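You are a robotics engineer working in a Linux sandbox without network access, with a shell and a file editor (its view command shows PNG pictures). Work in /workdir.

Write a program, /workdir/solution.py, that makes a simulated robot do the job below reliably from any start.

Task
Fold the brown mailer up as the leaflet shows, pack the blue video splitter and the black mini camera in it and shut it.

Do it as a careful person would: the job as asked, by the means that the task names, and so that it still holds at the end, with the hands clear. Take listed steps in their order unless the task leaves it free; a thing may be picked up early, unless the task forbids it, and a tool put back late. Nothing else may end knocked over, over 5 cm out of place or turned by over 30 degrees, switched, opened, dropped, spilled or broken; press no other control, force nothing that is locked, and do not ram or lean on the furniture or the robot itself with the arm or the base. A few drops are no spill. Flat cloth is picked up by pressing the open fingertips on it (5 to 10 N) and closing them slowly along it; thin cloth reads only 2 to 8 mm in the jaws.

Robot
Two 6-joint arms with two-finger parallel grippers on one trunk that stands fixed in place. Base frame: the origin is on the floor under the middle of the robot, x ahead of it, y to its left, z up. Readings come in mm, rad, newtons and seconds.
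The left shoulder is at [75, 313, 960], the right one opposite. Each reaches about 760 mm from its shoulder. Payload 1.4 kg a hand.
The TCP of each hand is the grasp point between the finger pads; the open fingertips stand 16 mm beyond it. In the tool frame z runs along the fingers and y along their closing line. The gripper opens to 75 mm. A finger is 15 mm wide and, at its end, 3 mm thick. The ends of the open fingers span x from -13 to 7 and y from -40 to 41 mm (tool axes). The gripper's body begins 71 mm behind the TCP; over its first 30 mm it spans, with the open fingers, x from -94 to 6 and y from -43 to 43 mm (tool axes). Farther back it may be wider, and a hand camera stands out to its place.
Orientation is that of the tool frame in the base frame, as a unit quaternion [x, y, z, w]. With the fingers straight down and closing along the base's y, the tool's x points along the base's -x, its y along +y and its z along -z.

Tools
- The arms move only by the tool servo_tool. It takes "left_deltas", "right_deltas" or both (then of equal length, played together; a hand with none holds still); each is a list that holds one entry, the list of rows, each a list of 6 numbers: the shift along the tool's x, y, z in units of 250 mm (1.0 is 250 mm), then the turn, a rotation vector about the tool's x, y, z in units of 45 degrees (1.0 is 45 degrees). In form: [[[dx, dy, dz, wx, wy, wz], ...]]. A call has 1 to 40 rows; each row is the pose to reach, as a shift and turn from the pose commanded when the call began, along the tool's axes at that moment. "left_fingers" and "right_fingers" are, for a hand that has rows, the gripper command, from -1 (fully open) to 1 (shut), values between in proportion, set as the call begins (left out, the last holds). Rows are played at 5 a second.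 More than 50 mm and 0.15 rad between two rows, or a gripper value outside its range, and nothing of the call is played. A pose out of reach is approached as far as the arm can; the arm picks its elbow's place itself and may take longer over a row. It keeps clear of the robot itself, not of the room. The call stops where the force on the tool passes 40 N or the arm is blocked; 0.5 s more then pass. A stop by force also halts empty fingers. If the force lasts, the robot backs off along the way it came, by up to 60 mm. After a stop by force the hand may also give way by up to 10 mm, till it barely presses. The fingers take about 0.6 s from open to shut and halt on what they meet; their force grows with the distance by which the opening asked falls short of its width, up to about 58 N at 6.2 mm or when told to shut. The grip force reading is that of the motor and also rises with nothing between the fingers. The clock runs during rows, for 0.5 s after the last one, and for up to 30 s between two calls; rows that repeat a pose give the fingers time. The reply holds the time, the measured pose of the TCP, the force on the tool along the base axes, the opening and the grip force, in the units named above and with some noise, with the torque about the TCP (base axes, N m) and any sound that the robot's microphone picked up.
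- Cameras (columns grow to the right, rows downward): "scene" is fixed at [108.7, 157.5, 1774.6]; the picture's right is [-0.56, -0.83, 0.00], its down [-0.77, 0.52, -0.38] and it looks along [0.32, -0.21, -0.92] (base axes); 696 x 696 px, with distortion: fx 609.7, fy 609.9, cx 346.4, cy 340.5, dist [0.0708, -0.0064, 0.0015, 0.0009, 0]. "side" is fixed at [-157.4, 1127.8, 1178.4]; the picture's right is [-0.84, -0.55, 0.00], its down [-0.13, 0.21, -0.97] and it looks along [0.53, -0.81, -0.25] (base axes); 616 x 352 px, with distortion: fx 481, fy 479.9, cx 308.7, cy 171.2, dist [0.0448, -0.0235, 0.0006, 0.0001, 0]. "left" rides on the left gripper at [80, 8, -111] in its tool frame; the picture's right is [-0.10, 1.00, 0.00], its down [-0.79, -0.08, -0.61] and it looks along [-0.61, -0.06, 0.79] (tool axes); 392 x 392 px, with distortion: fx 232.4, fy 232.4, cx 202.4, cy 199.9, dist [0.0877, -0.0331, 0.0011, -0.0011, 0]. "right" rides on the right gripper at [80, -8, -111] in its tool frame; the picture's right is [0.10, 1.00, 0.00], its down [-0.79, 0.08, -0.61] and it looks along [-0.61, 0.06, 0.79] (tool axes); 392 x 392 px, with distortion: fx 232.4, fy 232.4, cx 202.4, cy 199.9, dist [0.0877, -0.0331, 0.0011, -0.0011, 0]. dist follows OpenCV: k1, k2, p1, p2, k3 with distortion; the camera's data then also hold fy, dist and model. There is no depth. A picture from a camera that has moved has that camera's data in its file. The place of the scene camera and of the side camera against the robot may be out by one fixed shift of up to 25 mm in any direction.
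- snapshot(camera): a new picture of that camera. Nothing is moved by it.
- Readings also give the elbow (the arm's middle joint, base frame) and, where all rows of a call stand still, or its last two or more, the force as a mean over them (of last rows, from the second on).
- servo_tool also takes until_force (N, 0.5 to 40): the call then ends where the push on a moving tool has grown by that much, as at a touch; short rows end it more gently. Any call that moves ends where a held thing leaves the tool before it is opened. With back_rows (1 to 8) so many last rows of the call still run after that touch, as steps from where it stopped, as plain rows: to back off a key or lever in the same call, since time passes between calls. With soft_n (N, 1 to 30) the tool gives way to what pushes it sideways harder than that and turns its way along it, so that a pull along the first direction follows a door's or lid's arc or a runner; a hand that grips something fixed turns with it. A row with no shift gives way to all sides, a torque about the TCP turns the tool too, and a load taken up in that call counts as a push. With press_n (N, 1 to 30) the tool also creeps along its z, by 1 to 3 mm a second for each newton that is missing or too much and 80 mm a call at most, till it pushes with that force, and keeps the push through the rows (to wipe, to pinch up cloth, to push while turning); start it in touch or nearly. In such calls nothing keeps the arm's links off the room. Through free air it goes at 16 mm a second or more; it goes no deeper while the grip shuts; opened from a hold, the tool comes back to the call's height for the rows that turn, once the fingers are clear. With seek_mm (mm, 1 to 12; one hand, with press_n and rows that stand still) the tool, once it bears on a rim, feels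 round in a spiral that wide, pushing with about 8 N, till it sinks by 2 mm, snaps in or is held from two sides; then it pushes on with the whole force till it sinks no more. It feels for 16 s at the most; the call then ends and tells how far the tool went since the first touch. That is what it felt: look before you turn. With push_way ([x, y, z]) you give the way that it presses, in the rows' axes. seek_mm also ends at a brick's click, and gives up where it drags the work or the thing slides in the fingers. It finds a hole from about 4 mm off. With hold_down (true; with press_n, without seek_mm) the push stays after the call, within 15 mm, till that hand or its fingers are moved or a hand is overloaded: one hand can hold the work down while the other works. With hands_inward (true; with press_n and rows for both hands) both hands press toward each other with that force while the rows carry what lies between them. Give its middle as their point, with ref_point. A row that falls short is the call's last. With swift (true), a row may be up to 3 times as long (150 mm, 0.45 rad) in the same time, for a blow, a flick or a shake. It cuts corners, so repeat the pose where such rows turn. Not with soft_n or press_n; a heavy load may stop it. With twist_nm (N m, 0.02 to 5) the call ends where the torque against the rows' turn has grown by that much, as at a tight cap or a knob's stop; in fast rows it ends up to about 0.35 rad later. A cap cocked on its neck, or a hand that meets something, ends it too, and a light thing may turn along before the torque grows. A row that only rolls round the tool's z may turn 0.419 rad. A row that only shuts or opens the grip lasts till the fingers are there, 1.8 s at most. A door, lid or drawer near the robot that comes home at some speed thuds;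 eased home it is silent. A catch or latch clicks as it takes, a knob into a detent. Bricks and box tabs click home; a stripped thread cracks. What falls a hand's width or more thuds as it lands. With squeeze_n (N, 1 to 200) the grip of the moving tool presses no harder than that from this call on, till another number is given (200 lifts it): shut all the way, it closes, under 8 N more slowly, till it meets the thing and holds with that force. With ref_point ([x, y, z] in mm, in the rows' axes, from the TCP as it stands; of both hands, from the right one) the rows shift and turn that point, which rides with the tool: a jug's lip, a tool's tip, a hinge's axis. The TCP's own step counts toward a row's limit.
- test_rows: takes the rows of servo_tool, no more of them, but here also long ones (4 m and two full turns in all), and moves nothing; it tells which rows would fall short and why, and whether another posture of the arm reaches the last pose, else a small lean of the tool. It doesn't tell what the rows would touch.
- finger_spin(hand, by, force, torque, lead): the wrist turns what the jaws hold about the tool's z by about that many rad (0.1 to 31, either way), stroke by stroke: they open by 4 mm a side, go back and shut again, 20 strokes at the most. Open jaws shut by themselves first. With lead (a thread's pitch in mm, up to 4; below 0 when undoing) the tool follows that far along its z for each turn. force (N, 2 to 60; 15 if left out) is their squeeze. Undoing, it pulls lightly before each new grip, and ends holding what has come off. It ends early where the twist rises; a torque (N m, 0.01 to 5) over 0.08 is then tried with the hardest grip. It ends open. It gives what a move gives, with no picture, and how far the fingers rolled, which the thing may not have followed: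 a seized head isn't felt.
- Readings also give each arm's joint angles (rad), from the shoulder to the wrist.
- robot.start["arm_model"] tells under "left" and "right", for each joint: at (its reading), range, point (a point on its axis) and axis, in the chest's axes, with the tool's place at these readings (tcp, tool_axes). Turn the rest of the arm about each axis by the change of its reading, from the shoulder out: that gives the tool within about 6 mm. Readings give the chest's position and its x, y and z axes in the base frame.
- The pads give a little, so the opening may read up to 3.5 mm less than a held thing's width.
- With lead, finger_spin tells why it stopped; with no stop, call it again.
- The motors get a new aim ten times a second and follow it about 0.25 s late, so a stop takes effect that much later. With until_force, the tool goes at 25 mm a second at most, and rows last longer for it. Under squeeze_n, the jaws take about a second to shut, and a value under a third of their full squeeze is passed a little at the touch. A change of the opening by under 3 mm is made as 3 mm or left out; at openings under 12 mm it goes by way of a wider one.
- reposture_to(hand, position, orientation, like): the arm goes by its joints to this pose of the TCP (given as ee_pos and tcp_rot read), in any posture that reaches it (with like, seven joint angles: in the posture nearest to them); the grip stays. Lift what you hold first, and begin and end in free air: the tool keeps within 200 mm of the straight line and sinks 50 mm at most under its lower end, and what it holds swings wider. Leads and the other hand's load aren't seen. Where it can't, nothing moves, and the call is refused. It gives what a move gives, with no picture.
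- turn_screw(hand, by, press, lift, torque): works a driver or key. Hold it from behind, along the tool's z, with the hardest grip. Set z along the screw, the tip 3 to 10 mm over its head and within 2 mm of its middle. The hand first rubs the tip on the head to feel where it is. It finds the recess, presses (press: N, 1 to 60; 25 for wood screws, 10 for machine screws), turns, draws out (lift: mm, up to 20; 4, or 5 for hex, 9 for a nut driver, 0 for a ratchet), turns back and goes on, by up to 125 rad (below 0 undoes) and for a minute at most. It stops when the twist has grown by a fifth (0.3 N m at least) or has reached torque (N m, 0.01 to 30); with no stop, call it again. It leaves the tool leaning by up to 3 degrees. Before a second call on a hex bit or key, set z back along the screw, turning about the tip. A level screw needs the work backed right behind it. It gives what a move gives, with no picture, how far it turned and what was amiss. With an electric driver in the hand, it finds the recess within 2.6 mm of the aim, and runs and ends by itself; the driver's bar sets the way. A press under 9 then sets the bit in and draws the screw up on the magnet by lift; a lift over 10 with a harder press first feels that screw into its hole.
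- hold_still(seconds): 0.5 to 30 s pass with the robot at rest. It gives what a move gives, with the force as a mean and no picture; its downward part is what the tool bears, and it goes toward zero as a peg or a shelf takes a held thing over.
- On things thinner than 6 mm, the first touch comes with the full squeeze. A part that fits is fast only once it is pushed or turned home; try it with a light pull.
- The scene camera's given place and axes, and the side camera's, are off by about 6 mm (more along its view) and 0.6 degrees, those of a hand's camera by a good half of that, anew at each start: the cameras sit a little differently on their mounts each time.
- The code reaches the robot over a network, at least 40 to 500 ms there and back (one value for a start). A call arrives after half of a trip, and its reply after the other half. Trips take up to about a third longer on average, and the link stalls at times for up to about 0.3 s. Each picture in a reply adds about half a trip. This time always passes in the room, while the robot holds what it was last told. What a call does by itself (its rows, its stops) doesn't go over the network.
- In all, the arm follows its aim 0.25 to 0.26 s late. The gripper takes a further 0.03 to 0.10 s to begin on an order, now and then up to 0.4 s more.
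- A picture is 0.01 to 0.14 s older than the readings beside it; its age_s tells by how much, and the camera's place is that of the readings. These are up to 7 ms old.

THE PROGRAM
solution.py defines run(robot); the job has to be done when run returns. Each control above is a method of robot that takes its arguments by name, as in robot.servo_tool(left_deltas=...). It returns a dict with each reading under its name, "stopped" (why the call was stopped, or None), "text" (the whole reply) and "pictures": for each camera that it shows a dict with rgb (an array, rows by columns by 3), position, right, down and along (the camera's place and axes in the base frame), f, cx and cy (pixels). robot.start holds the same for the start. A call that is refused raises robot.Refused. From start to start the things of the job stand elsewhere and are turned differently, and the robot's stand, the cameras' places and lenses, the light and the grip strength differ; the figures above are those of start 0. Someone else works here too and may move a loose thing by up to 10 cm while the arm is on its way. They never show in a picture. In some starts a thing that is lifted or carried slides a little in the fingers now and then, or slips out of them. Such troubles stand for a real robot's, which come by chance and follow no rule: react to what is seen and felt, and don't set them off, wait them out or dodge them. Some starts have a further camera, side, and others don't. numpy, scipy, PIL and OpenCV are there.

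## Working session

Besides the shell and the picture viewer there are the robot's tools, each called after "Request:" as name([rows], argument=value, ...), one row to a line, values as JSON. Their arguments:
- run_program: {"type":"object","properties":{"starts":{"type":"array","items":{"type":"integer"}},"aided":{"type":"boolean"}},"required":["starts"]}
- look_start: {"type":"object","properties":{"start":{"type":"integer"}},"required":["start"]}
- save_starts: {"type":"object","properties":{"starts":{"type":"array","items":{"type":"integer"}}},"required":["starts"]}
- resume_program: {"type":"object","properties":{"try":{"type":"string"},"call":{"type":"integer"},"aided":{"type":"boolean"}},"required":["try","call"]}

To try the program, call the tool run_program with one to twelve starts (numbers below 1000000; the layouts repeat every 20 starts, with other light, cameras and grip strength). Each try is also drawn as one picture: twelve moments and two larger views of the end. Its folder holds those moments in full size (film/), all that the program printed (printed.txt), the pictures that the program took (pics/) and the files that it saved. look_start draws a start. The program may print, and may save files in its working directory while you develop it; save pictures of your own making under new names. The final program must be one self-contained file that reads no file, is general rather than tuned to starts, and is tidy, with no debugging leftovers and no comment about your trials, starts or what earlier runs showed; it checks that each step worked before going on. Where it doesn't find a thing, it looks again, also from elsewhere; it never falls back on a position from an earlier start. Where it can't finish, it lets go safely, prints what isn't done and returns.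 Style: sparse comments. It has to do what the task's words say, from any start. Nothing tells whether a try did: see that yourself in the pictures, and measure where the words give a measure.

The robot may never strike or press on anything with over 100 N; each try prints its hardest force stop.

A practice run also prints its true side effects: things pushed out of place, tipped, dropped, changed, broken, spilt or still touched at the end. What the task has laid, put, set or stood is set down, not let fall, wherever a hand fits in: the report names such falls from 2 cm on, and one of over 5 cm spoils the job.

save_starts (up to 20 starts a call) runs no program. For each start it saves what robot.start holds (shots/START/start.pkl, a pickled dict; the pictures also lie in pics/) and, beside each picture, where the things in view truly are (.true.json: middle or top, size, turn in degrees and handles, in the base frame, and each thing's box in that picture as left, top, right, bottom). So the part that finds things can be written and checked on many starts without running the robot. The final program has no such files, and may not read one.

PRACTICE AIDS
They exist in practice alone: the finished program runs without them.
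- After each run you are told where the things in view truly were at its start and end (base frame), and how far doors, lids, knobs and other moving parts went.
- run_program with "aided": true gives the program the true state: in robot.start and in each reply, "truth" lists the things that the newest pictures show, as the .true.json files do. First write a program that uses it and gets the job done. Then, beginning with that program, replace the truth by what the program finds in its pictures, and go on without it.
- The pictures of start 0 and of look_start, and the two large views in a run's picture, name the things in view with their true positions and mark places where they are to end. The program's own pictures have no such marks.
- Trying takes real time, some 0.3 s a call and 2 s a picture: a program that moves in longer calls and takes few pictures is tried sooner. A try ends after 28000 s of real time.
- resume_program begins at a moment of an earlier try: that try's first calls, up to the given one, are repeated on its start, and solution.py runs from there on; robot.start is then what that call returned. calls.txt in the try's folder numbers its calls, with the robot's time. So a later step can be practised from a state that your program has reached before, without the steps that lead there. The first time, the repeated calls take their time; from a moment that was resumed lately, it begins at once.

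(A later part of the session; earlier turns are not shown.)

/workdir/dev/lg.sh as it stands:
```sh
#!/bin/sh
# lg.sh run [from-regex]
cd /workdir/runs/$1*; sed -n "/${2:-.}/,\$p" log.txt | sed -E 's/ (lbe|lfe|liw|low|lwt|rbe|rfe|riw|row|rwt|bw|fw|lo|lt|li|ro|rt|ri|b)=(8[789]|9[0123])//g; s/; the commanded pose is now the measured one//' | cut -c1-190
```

```bash
cd /workdir/dev && sh lg.sh 043_start308 "== sides" | sed '/== shut/q' | grep -v "^route\|^park\|^side_wall\|^lift\|^pick\|GRIP\|SPOT" | sed -E 's/ (lo|ro|lt|rfe|rbe|lfe|lbe|f|b)=[0-9]+//g' | cut -c1-170 | grep -v "^  see" | tail -n +8
```

```text
lock:9 #159 284s L -109,22,12 e-4,-12,-7 F-1,-4,32 w9/5 row=15 @398,58,-91
lock:10 #160 286s L -105,31,25 e4,9,9 F2,5,0 w9/6 row=15 @397,58,-91
lock:11 #161 287s L -106,34,32 e-1,-0,-1 F-0,-1,-2 w29/0 row=15 @397,58,-91
leave_ear:3 #165 292s R 106,36,33 e-6,4,4 F1,-3,4 w2/57 row=15 @397,58,-91
leave_ear:4 #166 294s R 108,33,31 e-3,1,2 F1,-1,0 w35/0 row=15 @397,58,-91
leave_ear:5 #167 295s R 110,-3,101 e-1,0,1 F-3,2,-0 w35/0 row=15 @397,58,-91
  MEASURE right right outer 15 true 15 lead 21.0
  MEASURE right right outer 24 true nan lead 39.3
lock:6 #179 319s R 103,34,35 e-2,0,3 F0,0,3 w8/45 riw=112 rwt=68 @398,60,-91
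lock:7 #180 320s R 103,35,35 e-2,1,3 F0,-0,1 w9/10 riw=112 rwt=68 @398,60,-91
   TEXT ['heard: click, click']
lock:9 #181 322s R 104,31,23 e-1,-3,2 F2,-2,25 w9/6 @398,60,-91
lock:9 #182 324s R 107,27,17 e2,-7,-2 F4,-4,33 w9/6 @398,60,-91
lock:10 #183 326s R 102,32,26 e-5,6,5 F-2,5,-3 w9/6 @397,59,-91
lock:11 #184 327s R 105,33,32 e0,-1,-1 F0,0,-1 w29/0 @397,59,-91
   TEXT ['right hand out of reach, approached as far as the arm can: row 2 (row 2: joint 4 at its end (1 is at the shoulder); short by 15.0 mm and 0.035 rad)']
== splitter call 192 wall 867
   TEXT ['right hand out of reach, approached as far as the arm can: row 2 (row 2: joint 4 at its end (1 is at the shoulder); short by 10.0 mm and 0.017 rad)']
   TEXT ['right hand out of reach, approached as far as the arm can: row 2 (row 2: joint 4 at its end (1 is at the shoulder); short by 8.0 mm and 0.017 rad)']
put:7 #206 367s R 29,-27,107 e1,1,-1 F4,-3,-1 w44/57 l=0 @397,58,-92
put:9 #207 370s R 29,17,14 e1,-1,3 F2,-3,5 w44/57 l=0 @397,58,-92
put:12 #208 372s R 28,21,18 e-0,5,3 F-2,3,-2 w54/0 l=0 @397,58,-92
put:13 #209 374s R 27,-35,131 e-1,3,4 F-0,1,-1 w54/0 l=0 @396,58,-92
   TEXT ['right hand out of reach, approached as far as the arm can: row 2 (row 2: joint 4 at its end (1 is at the shoulder); short by 18.0 mm and 0.035 rad)']
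== camera call 212 wall 946
   TEXT ['right hand out of reach, approached as far as the arm can: row 2 (row 2: joint 4 at its end (1 is at the shoulder); short by 10.0 mm and 0.017 rad)']
   TEXT ['right hand out of reach, approached as far as the arm can: row 2 (row 2: joint 4 at its end (1 is at the shoulder); short by 10.0 mm and 0.017 rad)']
unpark:3 #219 390s L -127,-158,259 e3,-0,-1 F-3,-2,-3 w74/0 l=0 @396,58,-92
put:7 #227 405s L -67,-31,100 e-2,-3,-5 F-2,-0,-0 w39/57 l=0 @396,58,-92
put:9 #228 408s L -67,15,9 e-1,-4,-0 F-1,-4,7 w39/57 l=0 @396,58,-92
put:12 #229 410s L -66,20,13 e-0,2,1 F0,2,-2 w50/0 l=0 @396,58,-92
put:13 #230 412s L -67,-37,124 e-1,-0,-0 F-0,-0,-1 w50/0 l=0 @395,58,-92
== wings call 233 wall 1013
unpark:3 #234 420s L -131,-153,259 e1,1,-1 F-2,-2,-2 w75/0 l=0 @395,58,-92
crease_win:5 #237 426s L -134,61,138 e-1,0,-3 F-1,3,-0 w50/0 l=0 @395,58,-92
crease_win:6 #238 428s L -133,60,139 e-0,-0,-3 F-0,3,0 w2/57 l=0 @395,58,-92
crease_win:5 #241 436s R 129,62,143 e-4,2,2 F1,-1,1 w50/0 l=-0 @395,58,-92
crease_win:6 #242 438s R 129,61,139 e-4,1,-2 F2,-2,0 w2/57 l=-0 @395,58,-91
crease_win:7 #243 441s L -119,29,139 e-1,-2,-2 F0,3,1 w2/57 | R 117,31,140 e-1,-0,-1 F-0,4,-1 w2/58 l=-0 llw=55 rlw=53 @392,59,-93
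crease_win:9 #244 443s L -90,23,140 e-1,-2,-2 F-3,-1,0 w2/57 l=-0 llw=103 rlw=53 @392,59,-93
crease_win:10 #245 446s L -118,30,139 e-1,-0,-3 F-1,-4,-0 w2/57 l=-1 llw=57 rlw=53 @393,59,-93
crease_win:9 #246 448s R 90,25,142 e1,-0,-0 F5,-1,-1 w2/57 l=-0 llw=57 rlw=101 @393,61,-93
crease_win:10 #247 451s R 116,31,140 e-1,0,-2 F-1,-1,-3 w2/57 l=-1 llw=57 rlw=53 @393,61,-93
crease_win:11 #248 452s L -120,31,139 e-2,-0,-3 F-1,-1,-0 w18/0 | R 115,33,142 e-2,2,0 F-2,2,0 w18/0 l=-1 llw=52 rlw=51 @393,61,-93
crease_win:12 #249 453s L -145,1,188 e-0,1,2 F1,0,-1 w18/0 | R 142,3,189 e-2,3,3 F-3,3,-1 w18/0 llw=52 rlw=51 @393,61,-93
  MEASURE left left wing 58 true 52 lead 6.9
  MEASURE right right wing 54 true 51 lead 13.2
== flap call 251 wall 1138
crease_fla:4 #254 458s R 106,-8,50 e1,0,-0 F-0,-1,2 w45/0 l=-1 llw=52 rlw=51 @393,61,-93
crease_fla:5 #255 460s R 105,-8,48 e0,0,-2 F1,-1,0 w9/57 l=-1 llw=52 rlw=51 @393,60,-93
crease_fla:6 #256 460s R 105,-9,47 e0,-1,-3 F-1,-1,9 w9/57 l=-1 llw=52 rlw=51 @393,60,-93
crease_fla:9 #258 465s L -67,42,237 e-15,-19,21 F-2,-0,3 w50/0 l=-1 llw=52 rlw=51 @393,60,-93
crease_fla:10 #259 467s L -55,43,227 e-3,-17,10 F-0,0,0 w2/56 l=6 llw=52 rlw=45 tf=-9 @393,60,-93
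crease_fla:12 #260 471s L -59,64,184 e-7,-25,13 F0,-2,5 w2/55 bw=84 l=-16 llw=52 rlw=45 tf=99 @393,61,-93
crease_fla:13 #261 473s L -56,6,212 e-4,-26,9 F1,5,-0 w2/54 | R 104,-7,48 e-1,1,-2 F-1,-1,0 w9/57 l=8 llw=52 rlw=45 tf=40 @393,62,-93
crease_fla:14 #262 474s L -56,7,213 e-4,-26,9 F0,1,-0 w22/0 | R 104,-8,48 e-1,0,-2 F1,0,0 w35/0 l=3 llw=52 rlw=42 tf=43 @393,62,-93
crease_fla:15 #263 475s L -92,-31,243 e-2,-26,12 F3,1,-0 w22/0 | R 103,-25,106 e-2,-0,1 F0,0,-2 w35/0 l=1 llw=52 rlw=42 tf=45 @393,62,-93
  MEASURE right flap 48 true 45 lead 0.3
== tuckw call 264 wall 1199
tuck_wings:4 #265 481s L -124,25,220 e-2,-28,4 F-1,-6,-2 w68/0 l=1 llw=52 rlw=42 tf=45 @393,62,-93
tuck_wings:4 #266 485s R 123,53,215 e1,0,-1 F2,-4,-1 w68/0 l=1 llw=52 rlw=42 tf=45 @393,62,-93
tuck_wings:5 #267 486s L -124,20,170 e-2,-33,4 F-0,1,1 w68/0 | R 122,53,165 e1,1,-1 F-2,3,1 w68/0 l=1 llw=52 rlw=42 tf=45 @393,62,-93
tuck_wings:7 #268 488s L -97,23,167 e-6,-30,5 F-3,1,4 w67/0 | R 92,49,162 e1,-4,-1 F4,-3,0 w68/1 l=2 llw=52 rlw=98 tf=47 @395,45,-95
tuck_wings:7 #269 490s L -78,23,162 e-3,-29,6 F-4,1,5 w67/0 | R 73,47,153 e-2,-4,-3 F6,-4,0 w68/1 l=3 llw=52 rlw=138 tf=53 @398,26,-95
tuck_wings:9 #270 492s L -75,-14,144 e-3,-41,2 F-2,2,0 w68/0 | R 68,24,142 e-4,-4,1 F1,1,2 w68/1 l=14 llw=52 rlw=138 tf=59 @392,24,-91
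tuck_wings:9 #271 494s L -73,-37,134 e-1,-44,4 F-1,1,-1 w67/0 | R 63,12,140 e-9,5,11 F-0,4,2 w68/0 l=18 llw=52 rlw=146 tf=72 @378,26,-85
tuck_wings:9 #272 495s L -69,-56,122 e2,-42,11 F1,2,-0 w68/0 | R 58,3,139 e-13,17,28 F-0,2,4 w68/2 l=22 liw=84 llw=51 lwt=95 rlw=158 tf=83 @366,28,-80
tuck_wings:14 #273 500s L -99,-77,95 e-1,-46,12 F1,-1,3 w68/1 | R 90,-17,100 e-7,14,16 F-0,1,3 w68/2 l=45 liw=84 llw=6 lwt=95 rlw=117 tf=50 @366,29,-83
tuck_wings:15 #274 502s L -133,-43,214 e-2,-29,18 F-1,-0,-1 w68/0 | R 132,-15,198 e1,-0,2 F1,-3,-2 w68/0 l=23 liw=84 llw=25 lwt=95 rlw=88 tf=50 @358,23,-91
  MEASURE left lid 34 true 23 lead 20.5
  MEASURE right lid 33 true 23 lead 10.9
== shut call 277 wall 1280
```

```bash
cd /workdir/dev && wc -l p*.py && cat p0_head.py p1_arm.py
```

```text
   52 p0_head.py
  202 p1_arm.py
  298 p2_eye.py
  165 p3_base.py
  173 p3_job.py
  173 p3_old.py
  284 p4_fold.py
  226 p5_pack.py
  167 p6_lid.py
   45 p7_job.py
 1785 total
import re
from collections import namedtuple
from contextlib import suppress
from itertools import product

import cv2
import numpy as np
from scipy.optimize import least_squares, minimize
from scipy.spatial.transform import Rotation as Rot

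HANDS = ('left', 'right')
SIGN = {'left': 1, 'right': -1}
DOWN = np.diag([-1., 1, -1])
TIP = np.array([0., 0, 16])
TABLE = 740.


class Failed(Exception):
    """The job cannot be finished."""


class Upset(Exception):
    """A step has to begin anew."""


def vec(*a):
    return np.array(a, float)


def ex(w):
    return Rot.from_rotvec(w).as_matrix()


def rv(R):
    return Rot.from_matrix(R).as_rotvec()


def rx(a):
    c, s = np.cos(np.radians(a)), np.sin(np.radians(a))
    return np.array([[1, 0, 0], [0, c, -s], [0, s, c]])


def ry(a):
    c, s = np.cos(np.radians(a)), np.sin(np.radians(a))
    return np.array([[c, 0, s], [0, 1, 0], [-s, 0, c]])


def rz(a):
    c, s = np.cos(np.radians(a)), np.sin(np.radians(a))
    return np.array([[c, -s, 0], [s, c, 0], [0, 0, 1]])


# ---------------------------------------------------------------- arms

LOW = vec(-2.583, -1.536, 0.035, -1.536, 0.035, -2.059)
HIGH = vec(3.019, 2.059, 3.054, 1.536, 3.107, 2.059)
STIFF = vec(80, 80, 80, 10, 10, 10) * 1000           # N mm per rad
DEAD = np.radians([.25, .72, .48, .4, .3, .33])      # joint friction, as an angle
WRIST = vec(-44, 0, -166.3)


def fk(hand, q):
    """Fingertip, orientation, joint points and joint axes."""
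    s, d = SIGN[hand], np.degrees(q)
    foot = vec(60, 300 * s, 960)
    R = rz(-s * d[0])
    across, shoulder = R[:, 1], foot + R @ (20, 0, 0)
    R = R @ ry(d[1])
    elbow = shoulder + R @ (0, 0, 264)
    R = R @ ry(d[2] - 90)
    knuckle = elbow + R @ (245, 0, 60)
    R = R @ ry(d[3] - 90)
    wrist, fifth = knuckle + R @ (0, 0, -74), s * R[:, 0]
    R = R @ rx(s * (d[4] - 90)) @ rz(s * d[5])
    axes = np.array([(0, 0, -s), across, across, across, fifth, s * R[:, 2]])
    R = R @ DOWN
    return wrist + R @ (TIP - WRIST), R, np.array([foot, shoulder, elbow, knuckle, wrist, wrist]), axes


def ik(hand, tip, R):
    """Joint angles and how far they stay from their ends (rad)."""
    s = SIGN[hand]
    w = tip + R @ (WRIST - TIP) - (60, 300 * s, 960)
    azimuth = np.arctan2(w[1], w[0])
    M = rz(-np.degrees(azimuth)) @ R @ DOWN
    pitch, yaw, roll = np.arctan2(M[0, 2], M[2, 2]), -np.arcsin(np.clip(M[1, 2], -1, 1)), np.arctan2(M[1, 0], M[1, 1])
    x, z = np.hypot(w[0], w[1]) - 20 + 74 * np.sin(pitch), w[2] + 74 * np.cos(pitch)
    fore = np.hypot(245, 60)
    c = (x * x + z * z - 264 ** 2 - fore ** 2) / (2 * 264 * fore)
    bend = np.arccos(np.clip(c, -1, 1))
    q2 = np.arctan2(x, z) - np.arctan2(fore * np.sin(bend), 264 + fore * np.cos(bend))
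    q3 = bend + np.arctan2(60, 245)
    q = vec(-s * azimuth, q2, q3, pitch + np.pi - q2 - q3, np.pi / 2 + s * yaw, s * roll)
    return q, min((q - LOW).min(), (HIGH - q).min(), (1 - c) * 5)


def jacobian(hand, q):
    tip, _, points, axes = fk(hand, q)
    return np.c_[np.cross(axes, tip - points), axes].T


def between(a, b, share):
    return a[0] + (b[0] - a[0]) * share, a[1] @ ex(rv(a[1].T @ b[1]) * share)


class Arm:
    """One arm: turns wanted fingertip poses and pushes into commands for its soft joints."""

    def __init__(self, hand, reply):
        self.hand, self.offset, self.slack = hand, np.zeros(6), np.zeros(3)
        self.read(reply)
        self.halt()
        self.lose(0, 0)

    def pose(self, q):
        tip, R = fk(self.hand, q + self.offset)[:2]
        return tip + self.slack, R

    def read(self, reply):
        R = Rot.from_quat(reply[self.hand + '_tcp_rot']).as_matrix()
        self.q = ik(self.hand, np.array(reply[self.hand + '_ee_pos']) + R @ TIP, R)[0]
        self.tip, self.R = self.pose(self.q)
        self.force = np.array(reply[self.hand + '_ft_force'], float)
        self.width, self.grip = reply[self.hand + '_gripper_width'], reply[self.hand + '_grasp_force']

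    def halt(self):
        self.aim, self.q_aim, self.drag = (self.tip, self.R, np.zeros(6)), self.q, np.zeros(6)

    def lever(self):
        """How a shift and turn of the base frame moves the tool."""
        return np.block([[np.eye(3), np.cross(np.eye(3), self.tip).T], [np.zeros((3, 3)), np.eye(3)]])

    def spread(self, shift, turn):
        back = np.linalg.inv(self.lever())
        return back @ np.diag(np.repeat((shift, turn), 3) ** 2) @ back.T

    def lose(self, shift, turn, sent=None):
        """The command has jumped to about this pose, or else the measured one."""
        self.sent, self.doubt = sent or fk(self.hand, self.q)[:2], self.spread(shift, turn)

    def anchor(self):
        """Hanging free, the arm shows where its command truly is."""
        if not self.aim[2].any():
            (p, R), (p0, R0), H = fk(self.hand, self.q)[:2], fk(self.hand, self.q_aim)[:2], self.lever()
            if np.linalg.norm(p - p0) > 18:
                self.doubt = self.doubt + self.spread(20, .06)
            gain = self.doubt @ H.T @ np.linalg.inv(H @ self.doubt @ H.T + np.diag(np.repeat((2.2, .008), 3) ** 2))
            shift, turn = np.split(gain @ np.r_[p - p0, rv(R @ R0.T)], 2)
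            self.doubt = self.doubt - gain @ H @ self.doubt
            self.sent = ex(turn) @ (self.sent[0] - p) + p + shift + np.cross(turn, p), ex(turn) @ self.sent[1]

    def correct(self, error):
        self.offset, self.slack = np.radians(error[:6]), error[6:9].copy()
        self.tip, self.R = self.pose(self.q)
        self.aim = (*self.pose(self.q_aim), self.aim[2])

    def plan(self, way, step, turn):
        """Wanted (tip, R, push) for every row."""
        rows, (p0, R0, f0) = [], self.aim
        for p, R, f, *own in way:
            w, f = rv(R0.T @ R), np.r_[f, 0, 0, 0][:6]
            n = max(np.linalg.norm(p - p0) / (own[0] if own else step), np.linalg.norm(w) / turn,
                    np.linalg.norm((f - f0)[:3]) / 5, 1)
            n = int(np.ceil(n - 1e-3))
            rows += [(p0 + (p - p0) * k / n, R0 @ ex(w * k / n), f0 + (f - f0) * k / n) for k in range(1, n + 1)]
            p0, R0, f0 = p, R, f
        return rows

    def command(self, row):
        q = ik(self.hand, row[0] - self.slack, row[1])[0] - self.offset
        self.drag = np.clip(self.drag + (q - self.q_aim) / np.radians(.15), -1, 1)
        self.aim, self.q_aim = row, q
        q = q + DEAD * self.drag + jacobian(self.hand, q).T @ row[2] / STIFF
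        return fk(self.hand, np.clip(q, LOW + .07, HIGH - .07))[:2]

    def delta(self, pose, since):
        (p, R), (p0, R0) = pose, since
        return np.r_[R0.T @ (p - R @ TIP - p0 + R0 @ TIP) / 250, rv(R0.T @ R) / (np.pi / 4)]


class Body:
    def __init__(self, robot):
        self.robot, self.reply = robot, robot.start
        self.arm = {h: Arm(h, robot.start) for h in HANDS}
        self.clicks, self.slackened = 0, []

    def take(self, reply):
        self.reply = reply
        for arm in self.arm.values():
            arm.read(reply)

    def move(self, ways, jaws=None, step=42, turn=.12, rest=0, **options):
        """Plays ways of (tip, R, push) for one hand or both."""
        while self.slackened:
            arm = self.arm[self.slackened.pop()]
            held, arm.aim = arm.aim, (*arm.aim[:2], np.zeros(6))
            if held[2].any():
                self.move({arm.hand: [held]})
        ways = {**{h: [self.arm[h].aim] for h in jaws or {}}, **ways}
        rows = {h: self.arm[h].plan(way, step, turn) for h, way in ways.items()}
        rows = {h: [self.arm[h].aim] + r + r[-1:] * (max(map(len, rows.values())) + rest - len(r)) for h, r in rows.items()}
        played = [(0, {h: self.arm[h].sent for h in rows})]
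        for k in range(1, max(map(len, rows.values()))):
            last, now = played[-1][1], {h: self.arm[h].command(rows[h][k]) for h in rows}
            d = np.array([self.arm[h].delta(now[h], last[h]) for h in rows])
            n = int(max(np.linalg.norm(d[:, :3], axis=1).max() / .19, np.linalg.norm(d[:, 3:], axis=1).max() / .18)) + 1
            played += [(k, {h: between(last[h], now[h], j / n) for h in rows}) for j in range(1, n + 1)]
        for first in range(0, len(played) - 1, 40):
            part, args = played[first:first + 41], dict(options)
            for h in rows:
                arm = self.arm[h]
                args[h + '_deltas'] = [[arm.delta(row[h], arm.sent).tolist() for _, row in part[1:]]]
                if jaws and h in jaws:
                    args[h + '_fingers'] = float(np.clip(1 - jaws[h] / 37.5, -1, 1))
                arm.sent = part[-1][1][h]
            self.take(self.robot.servo_tool(**args))
            text = self.reply['text']
            self.clicks += text.count('click')
            if self.reply['stopped']:
                self.slackened = [h for h in HANDS if h not in rows]
                for h, arm in self.arm.items():
                    arm.lose(4, .015)
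                    if h in rows:
                        arm.halt()
                row = re.search(r'stopped in row (\d+).*left the tool', text)
                if not row:
                    raise Upset
                k = part[min(int(row[1]), len(part) - 1)][0]
                return self.move({h: r[min(k, len(r) - 1 - rest):len(r) - rest] for h, r in rows.items()},
                                 jaws, step, turn, rest, **options)
            barred = re.search(r'(\w+) hand out of reach.*row (\d+): the arm would meet.*short by ([\d.]+) mm', text)
            if barred:
                return self.give_up(rows, *part[min(int(barred[2]), len(part) - 1) - 1:][:2], barred[1], float(barred[3]))
            for h in rows:
                arm = self.arm[h]
                if h + ' hand out of reach' in text:
                    arm.lose(8, .04, arm.sent if np.linalg.norm(arm.sent[0] - arm.tip) < 25 or arm.aim[2].any() else None)

    def give_up(self, rows, reached, barred, hand, short):
        """The robot ended the call between these two rows, to keep clear of itself."""
        share = np.clip(1 - short / (np.linalg.norm(barred[1][hand][0] - reached[1][hand][0]) + .1), 0, 1)
        for h, way in rows.items():
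            self.arm[h].command(way[min(reached[0], barred[0] - 1)])
            self.arm[h].lose(4, .02, between(reached[1][h], barred[1][h], share))
        if any(np.linalg.norm(way[-1][0] - self.arm[h].aim[0]) > 12 for h, way in rows.items()):
            raise Upset

    def wait(self, seconds):
        self.take(self.robot.hold_still(seconds=seconds))

    def look(self, camera):
        return self.robot.snapshot(camera=camera)['pictures'][camera]
```

```bash
cd /workdir/dev && cat p3_base.py p6_lid.py p7_job.py
```

```text
# ---------------------------------------------------------------- looking and moving in the mailer's frame

SIDE = {'left': -1, 'right': 1}
OTHER = {'left': 'right', 'right': 'left'}
NONE = np.zeros(3)
PARK = {h: vec(200, 470 * SIGN[h], 985) for h in HANDS}
READY = {h: vec(250, 200 * SIGN[h], 1000) for h in HANDS}


def stance(h, yaw=0, front=0, out=0):
    """Hand orientation in the mailer's frame: its camera turned from the front outward, leaning to the front and outward."""
    s = SIDE[h]
    return ry(s * out) @ rx(front) @ rz(s * yaw - 90) @ np.diag([1., -1, -1])


def spoke(way, angle):
    return way * np.cos(np.radians(angle)) + Z * np.sin(np.radians(angle))


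class Worker:
    def __init__(self, robot):
        self.body, self.belief = Body(robot), Belief()
        self.arm = self.body.arm

    def world(self, p, O, f=NONE, *own):
        origin, turn = self.belief.frame()
        return (origin + turn @ np.array(p, float), turn @ O, (np.reshape(f, (-1, 3)) @ turn.T).ravel(), *own)

    def local(self, p):
        origin, turn = self.belief.frame()
        return (p - origin) @ turn

    def tip(self, h):
        return self.local(self.arm[h].tip)

    def aim(self, h):
        return self.local(self.arm[h].aim[0]), self.belief.frame()[1].T @ self.arm[h].aim[1]

    def go(self, ways, jaws=None, **options):
        return self.body.move({h: [self.world(*w) for w in way] for h, way in ways.items()}, jaws, **options)

    def lean(self, h, points, yaw=0, out=0, least=0):
        """The least lean to the front at which the hand reaches all these points."""
        margin = lambda front: min(ik(h, *self.world(p, stance(h, yaw, front, out))[:2])[1] for p in points)
        leans = range(least, 56, 4)
        return next((a for a in leans if margin(a) > .12), max(leans, key=margin))

    def up(self, h, z=100):
        p, O = self.aim(h)
        return [((p[0], p[1], max(z, p[2])), O)]

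    def see(self, name, shift=0, turn=0, view=None):
        """Takes a picture and fits the mailer to it, allowing for this much shift and turn."""
        belief = self.belief
        view = view or View(self.body.look(name))
        q = self.arm[name].q if name in HANDS else None
        if name in HANDS:
            self.arm[name].anchor()
            belief.reset(slice(ERRORS[name].stop - 6, ERRORS[name].stop), 0, SLACK)
        belief.stir(min(shift, 6) + .5, min(turn, 3) + .3)
        good = lambda fit: len(fit[2]) > max(40, .6 * len(fit[3]))
        fit = belief.match(view, name, q, belief.x)
        if not good(fit) or shift > 6:
            kept, spread = belief.x, belief.P.copy()
            belief.stir(8, 3)
            for guess in belief.sweep(view, name, q, max(shift, 40), max(turn, 14)):
                belief.x = guess
                fit = max(fit, belief.match(view, name, q, guess), key=lambda f: len(f[2]) - 8 * (f is not fit))
            belief.x, belief.P = kept, spread
        self.last = (view, name, q, fit)
        if good(fit):
            belief.x, belief.P = fit[:2]
            for h in HANDS:
                self.arm[h].correct(belief.x[ERRORS[h]])
        return good(fit)

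    def check(self, h):
        """Looks from a hand before it touches the mailer, which must be about where it was."""
        before = self.belief.x[POSE].copy()
        if not (self.see(h, 3, 1) or self.see('scene', 110, 25)) or np.abs((self.belief.x[POSE] - before) * (1, 1, 2)).max() > 25:
            raise Upset

    def measure(self, name, panel, low, high):
        """The angle of a fold that may lie anywhere in this range."""
        belief, view = self.belief, View(self.body.look(name))
        self.see(name, 5, 2, view)
        q = self.arm[name].q if name in HANDS else None
        angle, self.lead = belief.scan(view, name, q, belief.x, panel, np.arange(low, high + 1, 3.))
        belief.expect({panel: angle}, 3)
        if not self.see(name, view=view) and name in HANDS:
            self.see('scene', 110, 25)
            return self.measure('scene', panel, low, high)
        return belief.fold(panel)

    def unpark(self, *hands):
        parked = [h for h in hands if np.linalg.norm(self.arm[h].tip - PARK[h]) < 30]
        if parked:
            self.body.move({h: [(READY[h], DOWN, NONE)] for h in parked})

    def survey(self):
        self.body.move({h: [(PARK[h], DOWN, NONE)] for h in HANDS}, {h: 75 for h in HANDS}, rest=1)
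        scene = View(self.body.look('scene'))
        for camera in ('scene', 'scene', 'left', 'right'):
            if camera in HANDS:
                self.unpark(*HANDS)
            self.belief.reset(POSE, (370, 0, -90), vec(30, 30, 5))
            if self.see(camera, 180, 60):
                break
        else:
            raise Failed('the mailer was not found')
        for h in HANDS:
            s = SIDE[h]
            self.unpark(h)
            O = stance(h, 0, self.lean(h, [(85 * s, 15, 150)]), 0)
            self.go({h: [((85 * s, 15, 150), O)]}, rest=1)
            view = View(self.body.look(h))
            self.belief.gauge(view, h, self.arm[h].q, self.arm[h].width)
            if not self.see(h, view=view):
                self.see('scene', 110, 25)
            if h == 'left':
                self.go({h: [((-150, 30, 150), stance(h, 0, 10, 5))]})
        self.edge = scene.table_end(*self.belief.camera(scene, 'scene', None, self.belief.x)) or self.belief.x[1] - 300
        return True

    def rise(self, *hands, z=110):
        low = [h for h in hands if self.aim(h)[0][2] < z - 30]
        if low:
            self.go({h: self.up(h, z) for h in low})

    def back_off(self, *hands):
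        """Takes the load off these hands, frees what they pinch and draws them back."""
        for h in hands:
            self.arm[h].halt()
        loose = {h: max(self.arm[h].width + 8, 30) for h in hands if self.arm[h].width > 1 and not self.holds(h)}
        self.go({h: [self.aim(h)] for h in hands}, loose, rest=3)
        self.go({h: [(self.aim(h)[0] - 30 * self.aim(h)[1][:, 2], self.aim(h)[1])] for h in hands}, step=20)
        self.go({h: [(self.up(h, 120)[0][0] + 20 * Z, self.aim(h)[1])] for h in hands}, step=25, rest=1)

    def insist(self, what, step, *hands, tries=4):
        """Repeats a step until it reports success."""
        upset = False
        for _ in range(tries):
            try:
                if upset:
                    self.back_off(*hands)
                upset = False
                if step():
                    return
            except Upset:
                upset = True
        raise Failed(what)

    def holds(self, h):
        return 15 < self.arm[h].width < 56 and self.arm[h].grip > 15

    def pinch(self, h, least=1):
        self.go({}, {h: 0}, rest=3)
        if not least < self.arm[h].width < least + 8:
            self.go({}, {h: 40}, rest=2)
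            raise Upset

    def pressing(self, u, v, O, force):
        return [((u, v, 100), O), ((u, v, 22), O), ((u, v, 6), O, NONE, 8), ((u, v, 3), O, -force * Z, 8)]


# ---------------------------------------------------------------- shutting

HINGE = vec(0, 59, 69.5)
LID, SPAN = 114.3, 68
LID_STATES = (89, 90), (76, 100), (62, 45), (50, 56), (40, 54), (30, 54)


class Closer(Packer):
    def on_wing(self, h, lid, wing, point):
        """A point given from a wing's crease (out, behind, along), and the wing's turn."""
        s = SIDE[h]
        turn = rx(lid) @ rz(-s * wing)
        return HINGE + 97 * s * U + turn @ (vec(*point) * (s, 1, 1)), turn

    def wing_pose(self, h, wing, back=0):
        p, turn = self.on_wing(h, self.belief.fold('lid'), wing, (36, 0, 72))
        O = turn @ stance(h, 90, 0, 43)
        return p - back * O[:, 2], O

    def crease_wings(self):
        rest = {h: self.belief.fold(h + ' wing') for h in HANDS}
        for h in HANDS:
            self.route(h, *self.world(*self.wing_pose(h, rest[h], 60))[:2], 50)
            self.check(h)
            self.go({h: [self.wing_pose(h, rest[h], 40), self.wing_pose(h, rest[h])]}, step=20)
            self.pinch(h)
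        self.go({h: [self.wing_pose(h, w) for w in np.linspace(rest[h], 55, 4)] for h in HANDS})
        for h in HANDS:
            self.go({h: [self.wing_pose(h, w) for w in (70, 85, 103)]}, rest=2)
            self.go({h: [self.wing_pose(h, w) for w in (80, 55)]})
        self.go({}, {h: 18 for h in HANDS}, rest=1)
        self.go({h: [self.wing_pose(h, 52, 60)] for h in HANDS})
        self.belief.expect({h + ' wing': 50 for h in HANDS}, 6)
        return min(self.measure(h, h + ' wing', 0, 80) for h in HANDS) > 38

    def flap_pose(self, lid, flap, back=0, push=0):
        O = rx(lid + flap) @ stance('left', 90, 0, 40)
        p = HINGE + rx(lid) @ (LID * Z) + rx(lid + flap) @ (-52, 0, 33)
        return p - back * O[:, 2], O, push * rx(lid) @ V

    def crease_flap(self):
        h, o = 'left', 'right'
        self.route(o, *self.world(*self.side_pose(o, 55))[:2], 45)
        self.check(o)
        self.go({o: [self.side_pose(o, 35), self.side_pose(o)]}, step=20)
        self.pinch(o, 5)
        self.go({o: [(*self.side_pose(o), -8 * Z)]})
        lid, flap = self.belief.fold('lid'), self.belief.fold('flap')
        self.route(h, *self.world(*self.flap_pose(lid, flap, 65))[:2], 50)
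        self.go({h: [self.flap_pose(lid, flap, 45), self.flap_pose(lid, flap)]}, step=20)
        self.pinch(h)
        rolls = (0, 20, 0, 2), (-4, 40, 0, 3), (-12, 60, 0, 4), (-20, 80, 0, 4), (-28, 100, 0, 4), (-33, 113, 0, 4)
        self.go({h: [self.flap_pose(*roll) for roll in rolls if roll[1] > flap]}, rest=2)
        self.go({h: [self.flap_pose(*angles) for angles in ((-20, 85), (-8, 62), (0, 54))], o: [self.side_pose(o)]})
        self.go({}, {h: 22, o: 35}, rest=1)
        self.go({h: [self.flap_pose(0, 54, 60)], o: [self.side_pose(o, 55)]})
        self.belief.expect({'flap': 52, 'lid': 0}, 5)
        return self.measure(o, 'flap', 0, 80) > 40

    def astride_wing(self, h, lid, wing, height, behind=0, push=NONE):
        """A hand with one fingertip on the wing's outer face and the other behind the lid."""
        s, O = SIDE[h], stance(h, -42, 10, 17) @ ry(.5 * max(lid, 0))
        across = SPAN * O[:, 1] * np.sign(O[1, 1])
        depth = across[1] - behind - np.interp(lid, (0, 25), (6, 2))
        outer = vec(s * (98.5 + depth / np.tan(np.radians(wing))), -depth, height)
        return HINGE + rx(lid) @ (outer + across / 2 - 7 * O[:, 0]), rx(lid) @ O, rx(lid) @ (vec(*push) * (-s, -1, -1))

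    def tuck_wings(self):
        lid = self.belief.fold('lid')
        for h in HANDS:
            p, O, _ = self.astride_wing(h, lid, 36, 86, 9)
            self.go({h: [(p + (25 * SIDE[h], -40, 70), stance(h, 20, 15, 25)), (p + 50 * Z, O)]}, {h: SPAN})
        self.go({h: [self.astride_wing(h, lid, 36, 86, 9)] for h in HANDS}, step=15)
        for rows in (((50, 86, 9), (70, 83, 9, (1.4, 0, .5))), ((85, 80, 8, (2.4, 0, 1)), (100, 77, 7, (3.4, 0, 1.5)))):
            self.go({h: [self.astride_wing(h, lid, *row) for row in rows] for h in HANDS}, step=8, rest=1)
        for rows in (((lid, 73), (6, 70), (14, 68)), ((22, 68), (30, 69)), ((40, 72), (50, 75))):
            self.go({h: [self.astride_wing(h, a, 100, height, 0, (3.2, 1.2, 2)) for a, height in rows] for h in HANDS}, step=8, rest=1)
        held = {h: self.astride_wing(h, 50, 100, 75) for h in HANDS}

        def beside(h, lid, push, out=26):
            return held[h][0] + out * SIDE[h] * U + (rx(lid) - rx(50)) @ (97 * Z), held[h][1], rx(lid) @ vec(0, -1, -.7) * push
        self.go({h: [beside(h, 52, 1.5), beside(h, 60, 2), beside(h, 69, 2)] for h in HANDS}, step=8, rest=10)
        self.go({h: [beside(h, 45, 0), (held[h][0] + (60 * SIDE[h], 0, 85), stance(h, 0, 25, 25))] for h in HANDS}, step=20)
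        self.belief.expect({h + ' wing': 87 for h in HANDS}, 4)
        self.belief.expect({'lid': 38}, 8)
        self.see('scene', 40, 10)
        return min(self.measure(h, 'lid', 0, 70) for h in HANDS) > 24

    def cage(self, jaws, *rows, rest=1):
        """Moves the left hand with one fingertip on the lid and the other on the flap, tilted back against the lid."""
        def pose(lid, height, tilt, gap=0, ahead=0, down=0):
            turn = rx(max(lid - tilt, -8))
            p = HINGE + rx(lid) @ (12, 1.5 + gap, height) - turn @ V * jaws / 2
            return p, turn @ stance('left', 90, 0, 14), rx(lid) @ (0, -ahead, -down)
        self.go({'left': [pose(*row) for row in rows]}, {'left': jaws}, step=8, rest=rest)

    def felt_flap(self):
        """The flap's angle, from where the fingertips on it and on the lid are."""
        arm = self.arm['left']
        rear, front = (self.local(arm.tip + s * (arm.width / 2 - 1.5) * arm.R[:, 1]) - HINGE for s in (1, -1))
        _, v, z = rx(np.degrees(np.arctan2(rear[1], rear[2]))) @ front - LID * Z
        return np.degrees(np.arctan2(-v, z)) % 360

    def pin_pose(self, z, force=0):
        """The right fingertips over the side wall, where they hold the mailer down."""
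        return (103.5 + .4 * (z - 71), 8, z), stance('right', 0, 10, 30), -force * Z

    def lid_state(self):
        """Looks at lid and flap from the right."""
        h, belief = 'right', self.belief
        if np.linalg.norm(self.arm[h].tip - PARK[h]) < 30:
            self.route(h, *self.world(*self.pin_pose(150))[:2])
        self.go({h: [self.pin_pose(150), self.pin_pose(125)]}, {h: 0}, rest=1)
        view = View(self.body.look(h))
        belief.stir(3, 1)

        def agreement(folds):
            belief.expect(folds)
            _, _, found, in_sight = belief.match(view, h, self.arm[h].q, belief.x)
            return 2 * len(found) - len(in_sight)
        belief.expect(max(({'lid': lid, 'flap': flap} for lid, flap in LID_STATES), key=agreement))
        if not self.see(h, 3, 1, view):
            self.see('scene', 110, 25)
            raise Upset
        return belief.fold('lid'), belief.fold('flap')

    def tuck_flap(self):
        """Squeezes the flap in against the lid, and brings both down behind the front wall."""
        h, lid = 'left', self.belief.fold('lid')
        self.cage(75, (lid, 90, 46, 17), (20 + lid / 2, 66, 50, 1, .5, 5))
        self.cage(75, (43, 60, 49, 0, .3, 7.5))
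        self.go({}, {h: 65}, rest=2)
        self.cage(65, (43, 54, 43, 0, 1.8, 5.5))
        for jaws in (56, 51, 46):
            self.go({}, {h: jaws}, rest=2)
            if self.felt_flap() > 112:
                self.cage(jaws, (55, 54, 37, 0, 5, 5.3), (64, 55, 42, 0, 7, 4.5))
                self.cage(jaws, (74, 58, 64, 0, 7.5, 2))
                self.cage(75, (79, 58, 75, 0, 7, 1.5))
                return self.cage(75, (91, 60, 88, 0, 12), rest=10)

    def shut(self):
        h, o, away = 'left', 'right', ((-90, -20, 215), stance('left', 60, 10, 15))
        lid, flap = self.lid_state()
        if lid > 84:
            self.park(*HANDS)
            return self.measure('scene', 'lid', 50, 95) > 80
        if lid > 56 and flap < 75:
            raise Failed('tuck the flap in')
        self.go({o: [self.pin_pose(z) for z in (85, 76, 71)] + [self.pin_pose(70, 3)]}, step=10, rest=1)
        self.go({o: [self.pin_pose(71, 22)]}, rest=1)
        if self.tip(o)[2] < 55:
            raise Upset
        self.unpark(h)
        self.go({h: [away]}, {h: 75})
        self.cage(75, (min(lid, 46), 118, 46, 32))
        self.check(h)
        if lid > 56:
            self.cage(75, (lid, 85, lid, 25), (lid, 85, lid, 0, 2), (91, 85, 88, 0, 12), rest=25)
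        else:
            self.tuck_flap()
        p, O = self.aim(h)
        self.go({h: [(p, O)]}, {h: 75}, rest=1)
        self.go({h: [(p + 20 * Z, O), ((*p[:2], 200), O), away]}, step=30)
        self.go({o: [self.pin_pose(72)]})


class Job(Closer):
    def steps(self):
        """What is achieved, how, the hands that draw back after an upset, and the number of tries."""
        return [('find the mailer', self.survey, HANDS, 2),
                ('move ' + CAMERA.name + ' clear', lambda: self.clear_way(CAMERA), ['left'], 7),
                ('move ' + SPLITTER.name + ' clear', lambda: self.clear_way(SPLITTER), ['right'], 7),
                ('fold the right back ear', lambda: self.back_ear('right'), HANDS, 5),
                ('fold the left back ear', lambda: self.back_ear('left'), HANDS, 5),
                ('raise the back wall', self.square_up, HANDS, 3),
                ('raise the front wall', self.front_wall, ['left'], 5),
                ('fold the front ears', self.front_ears, HANDS, 1),
                ('hold the back wall upright', self.hold_back_wall, HANDS, 3),
                ('lock the side walls', self.side_walls, HANDS, 1),
                ('pack ' + SPLITTER.name, lambda: self.pack(SPLITTER), ['right'], 7),
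                ('pack ' + CAMERA.name, lambda: self.pack(CAMERA), ['left'], 7),
                ('fold the wings', self.crease_wings, HANDS, 3),
                ('fold the flap', self.crease_flap, HANDS, 3),
                ('tuck the wings in', self.tuck_wings, HANDS, 3),
                ('shut the lid', self.shut, HANDS, 7)]

    def let_go(self):
        self.back_off(*HANDS)
        for h in HANDS:
            if self.holds(h):
                self.set_aside(h, self.world((230 * SIDE[h], 125 * (not self.folded), 0), DOWN)[0], self.belief.x[2])
        self.park(*HANDS)

    def work(self):
        steps = self.steps()
        try:
            while steps:
                what, step, hands, tries = steps[0]
                self.insist(what, step, *hands, tries=tries)
                steps.pop(0)
            print('The mailer is packed and shut.')
        except (Failed, self.body.robot.Refused) as error:
            print(f'Stopped at: {error}. Not done:', ', '.join(step[0] for step in steps))
            with suppress(Upset, self.body.robot.Refused):
                self.let_go()


def run(robot):
    Job(robot).work()
```

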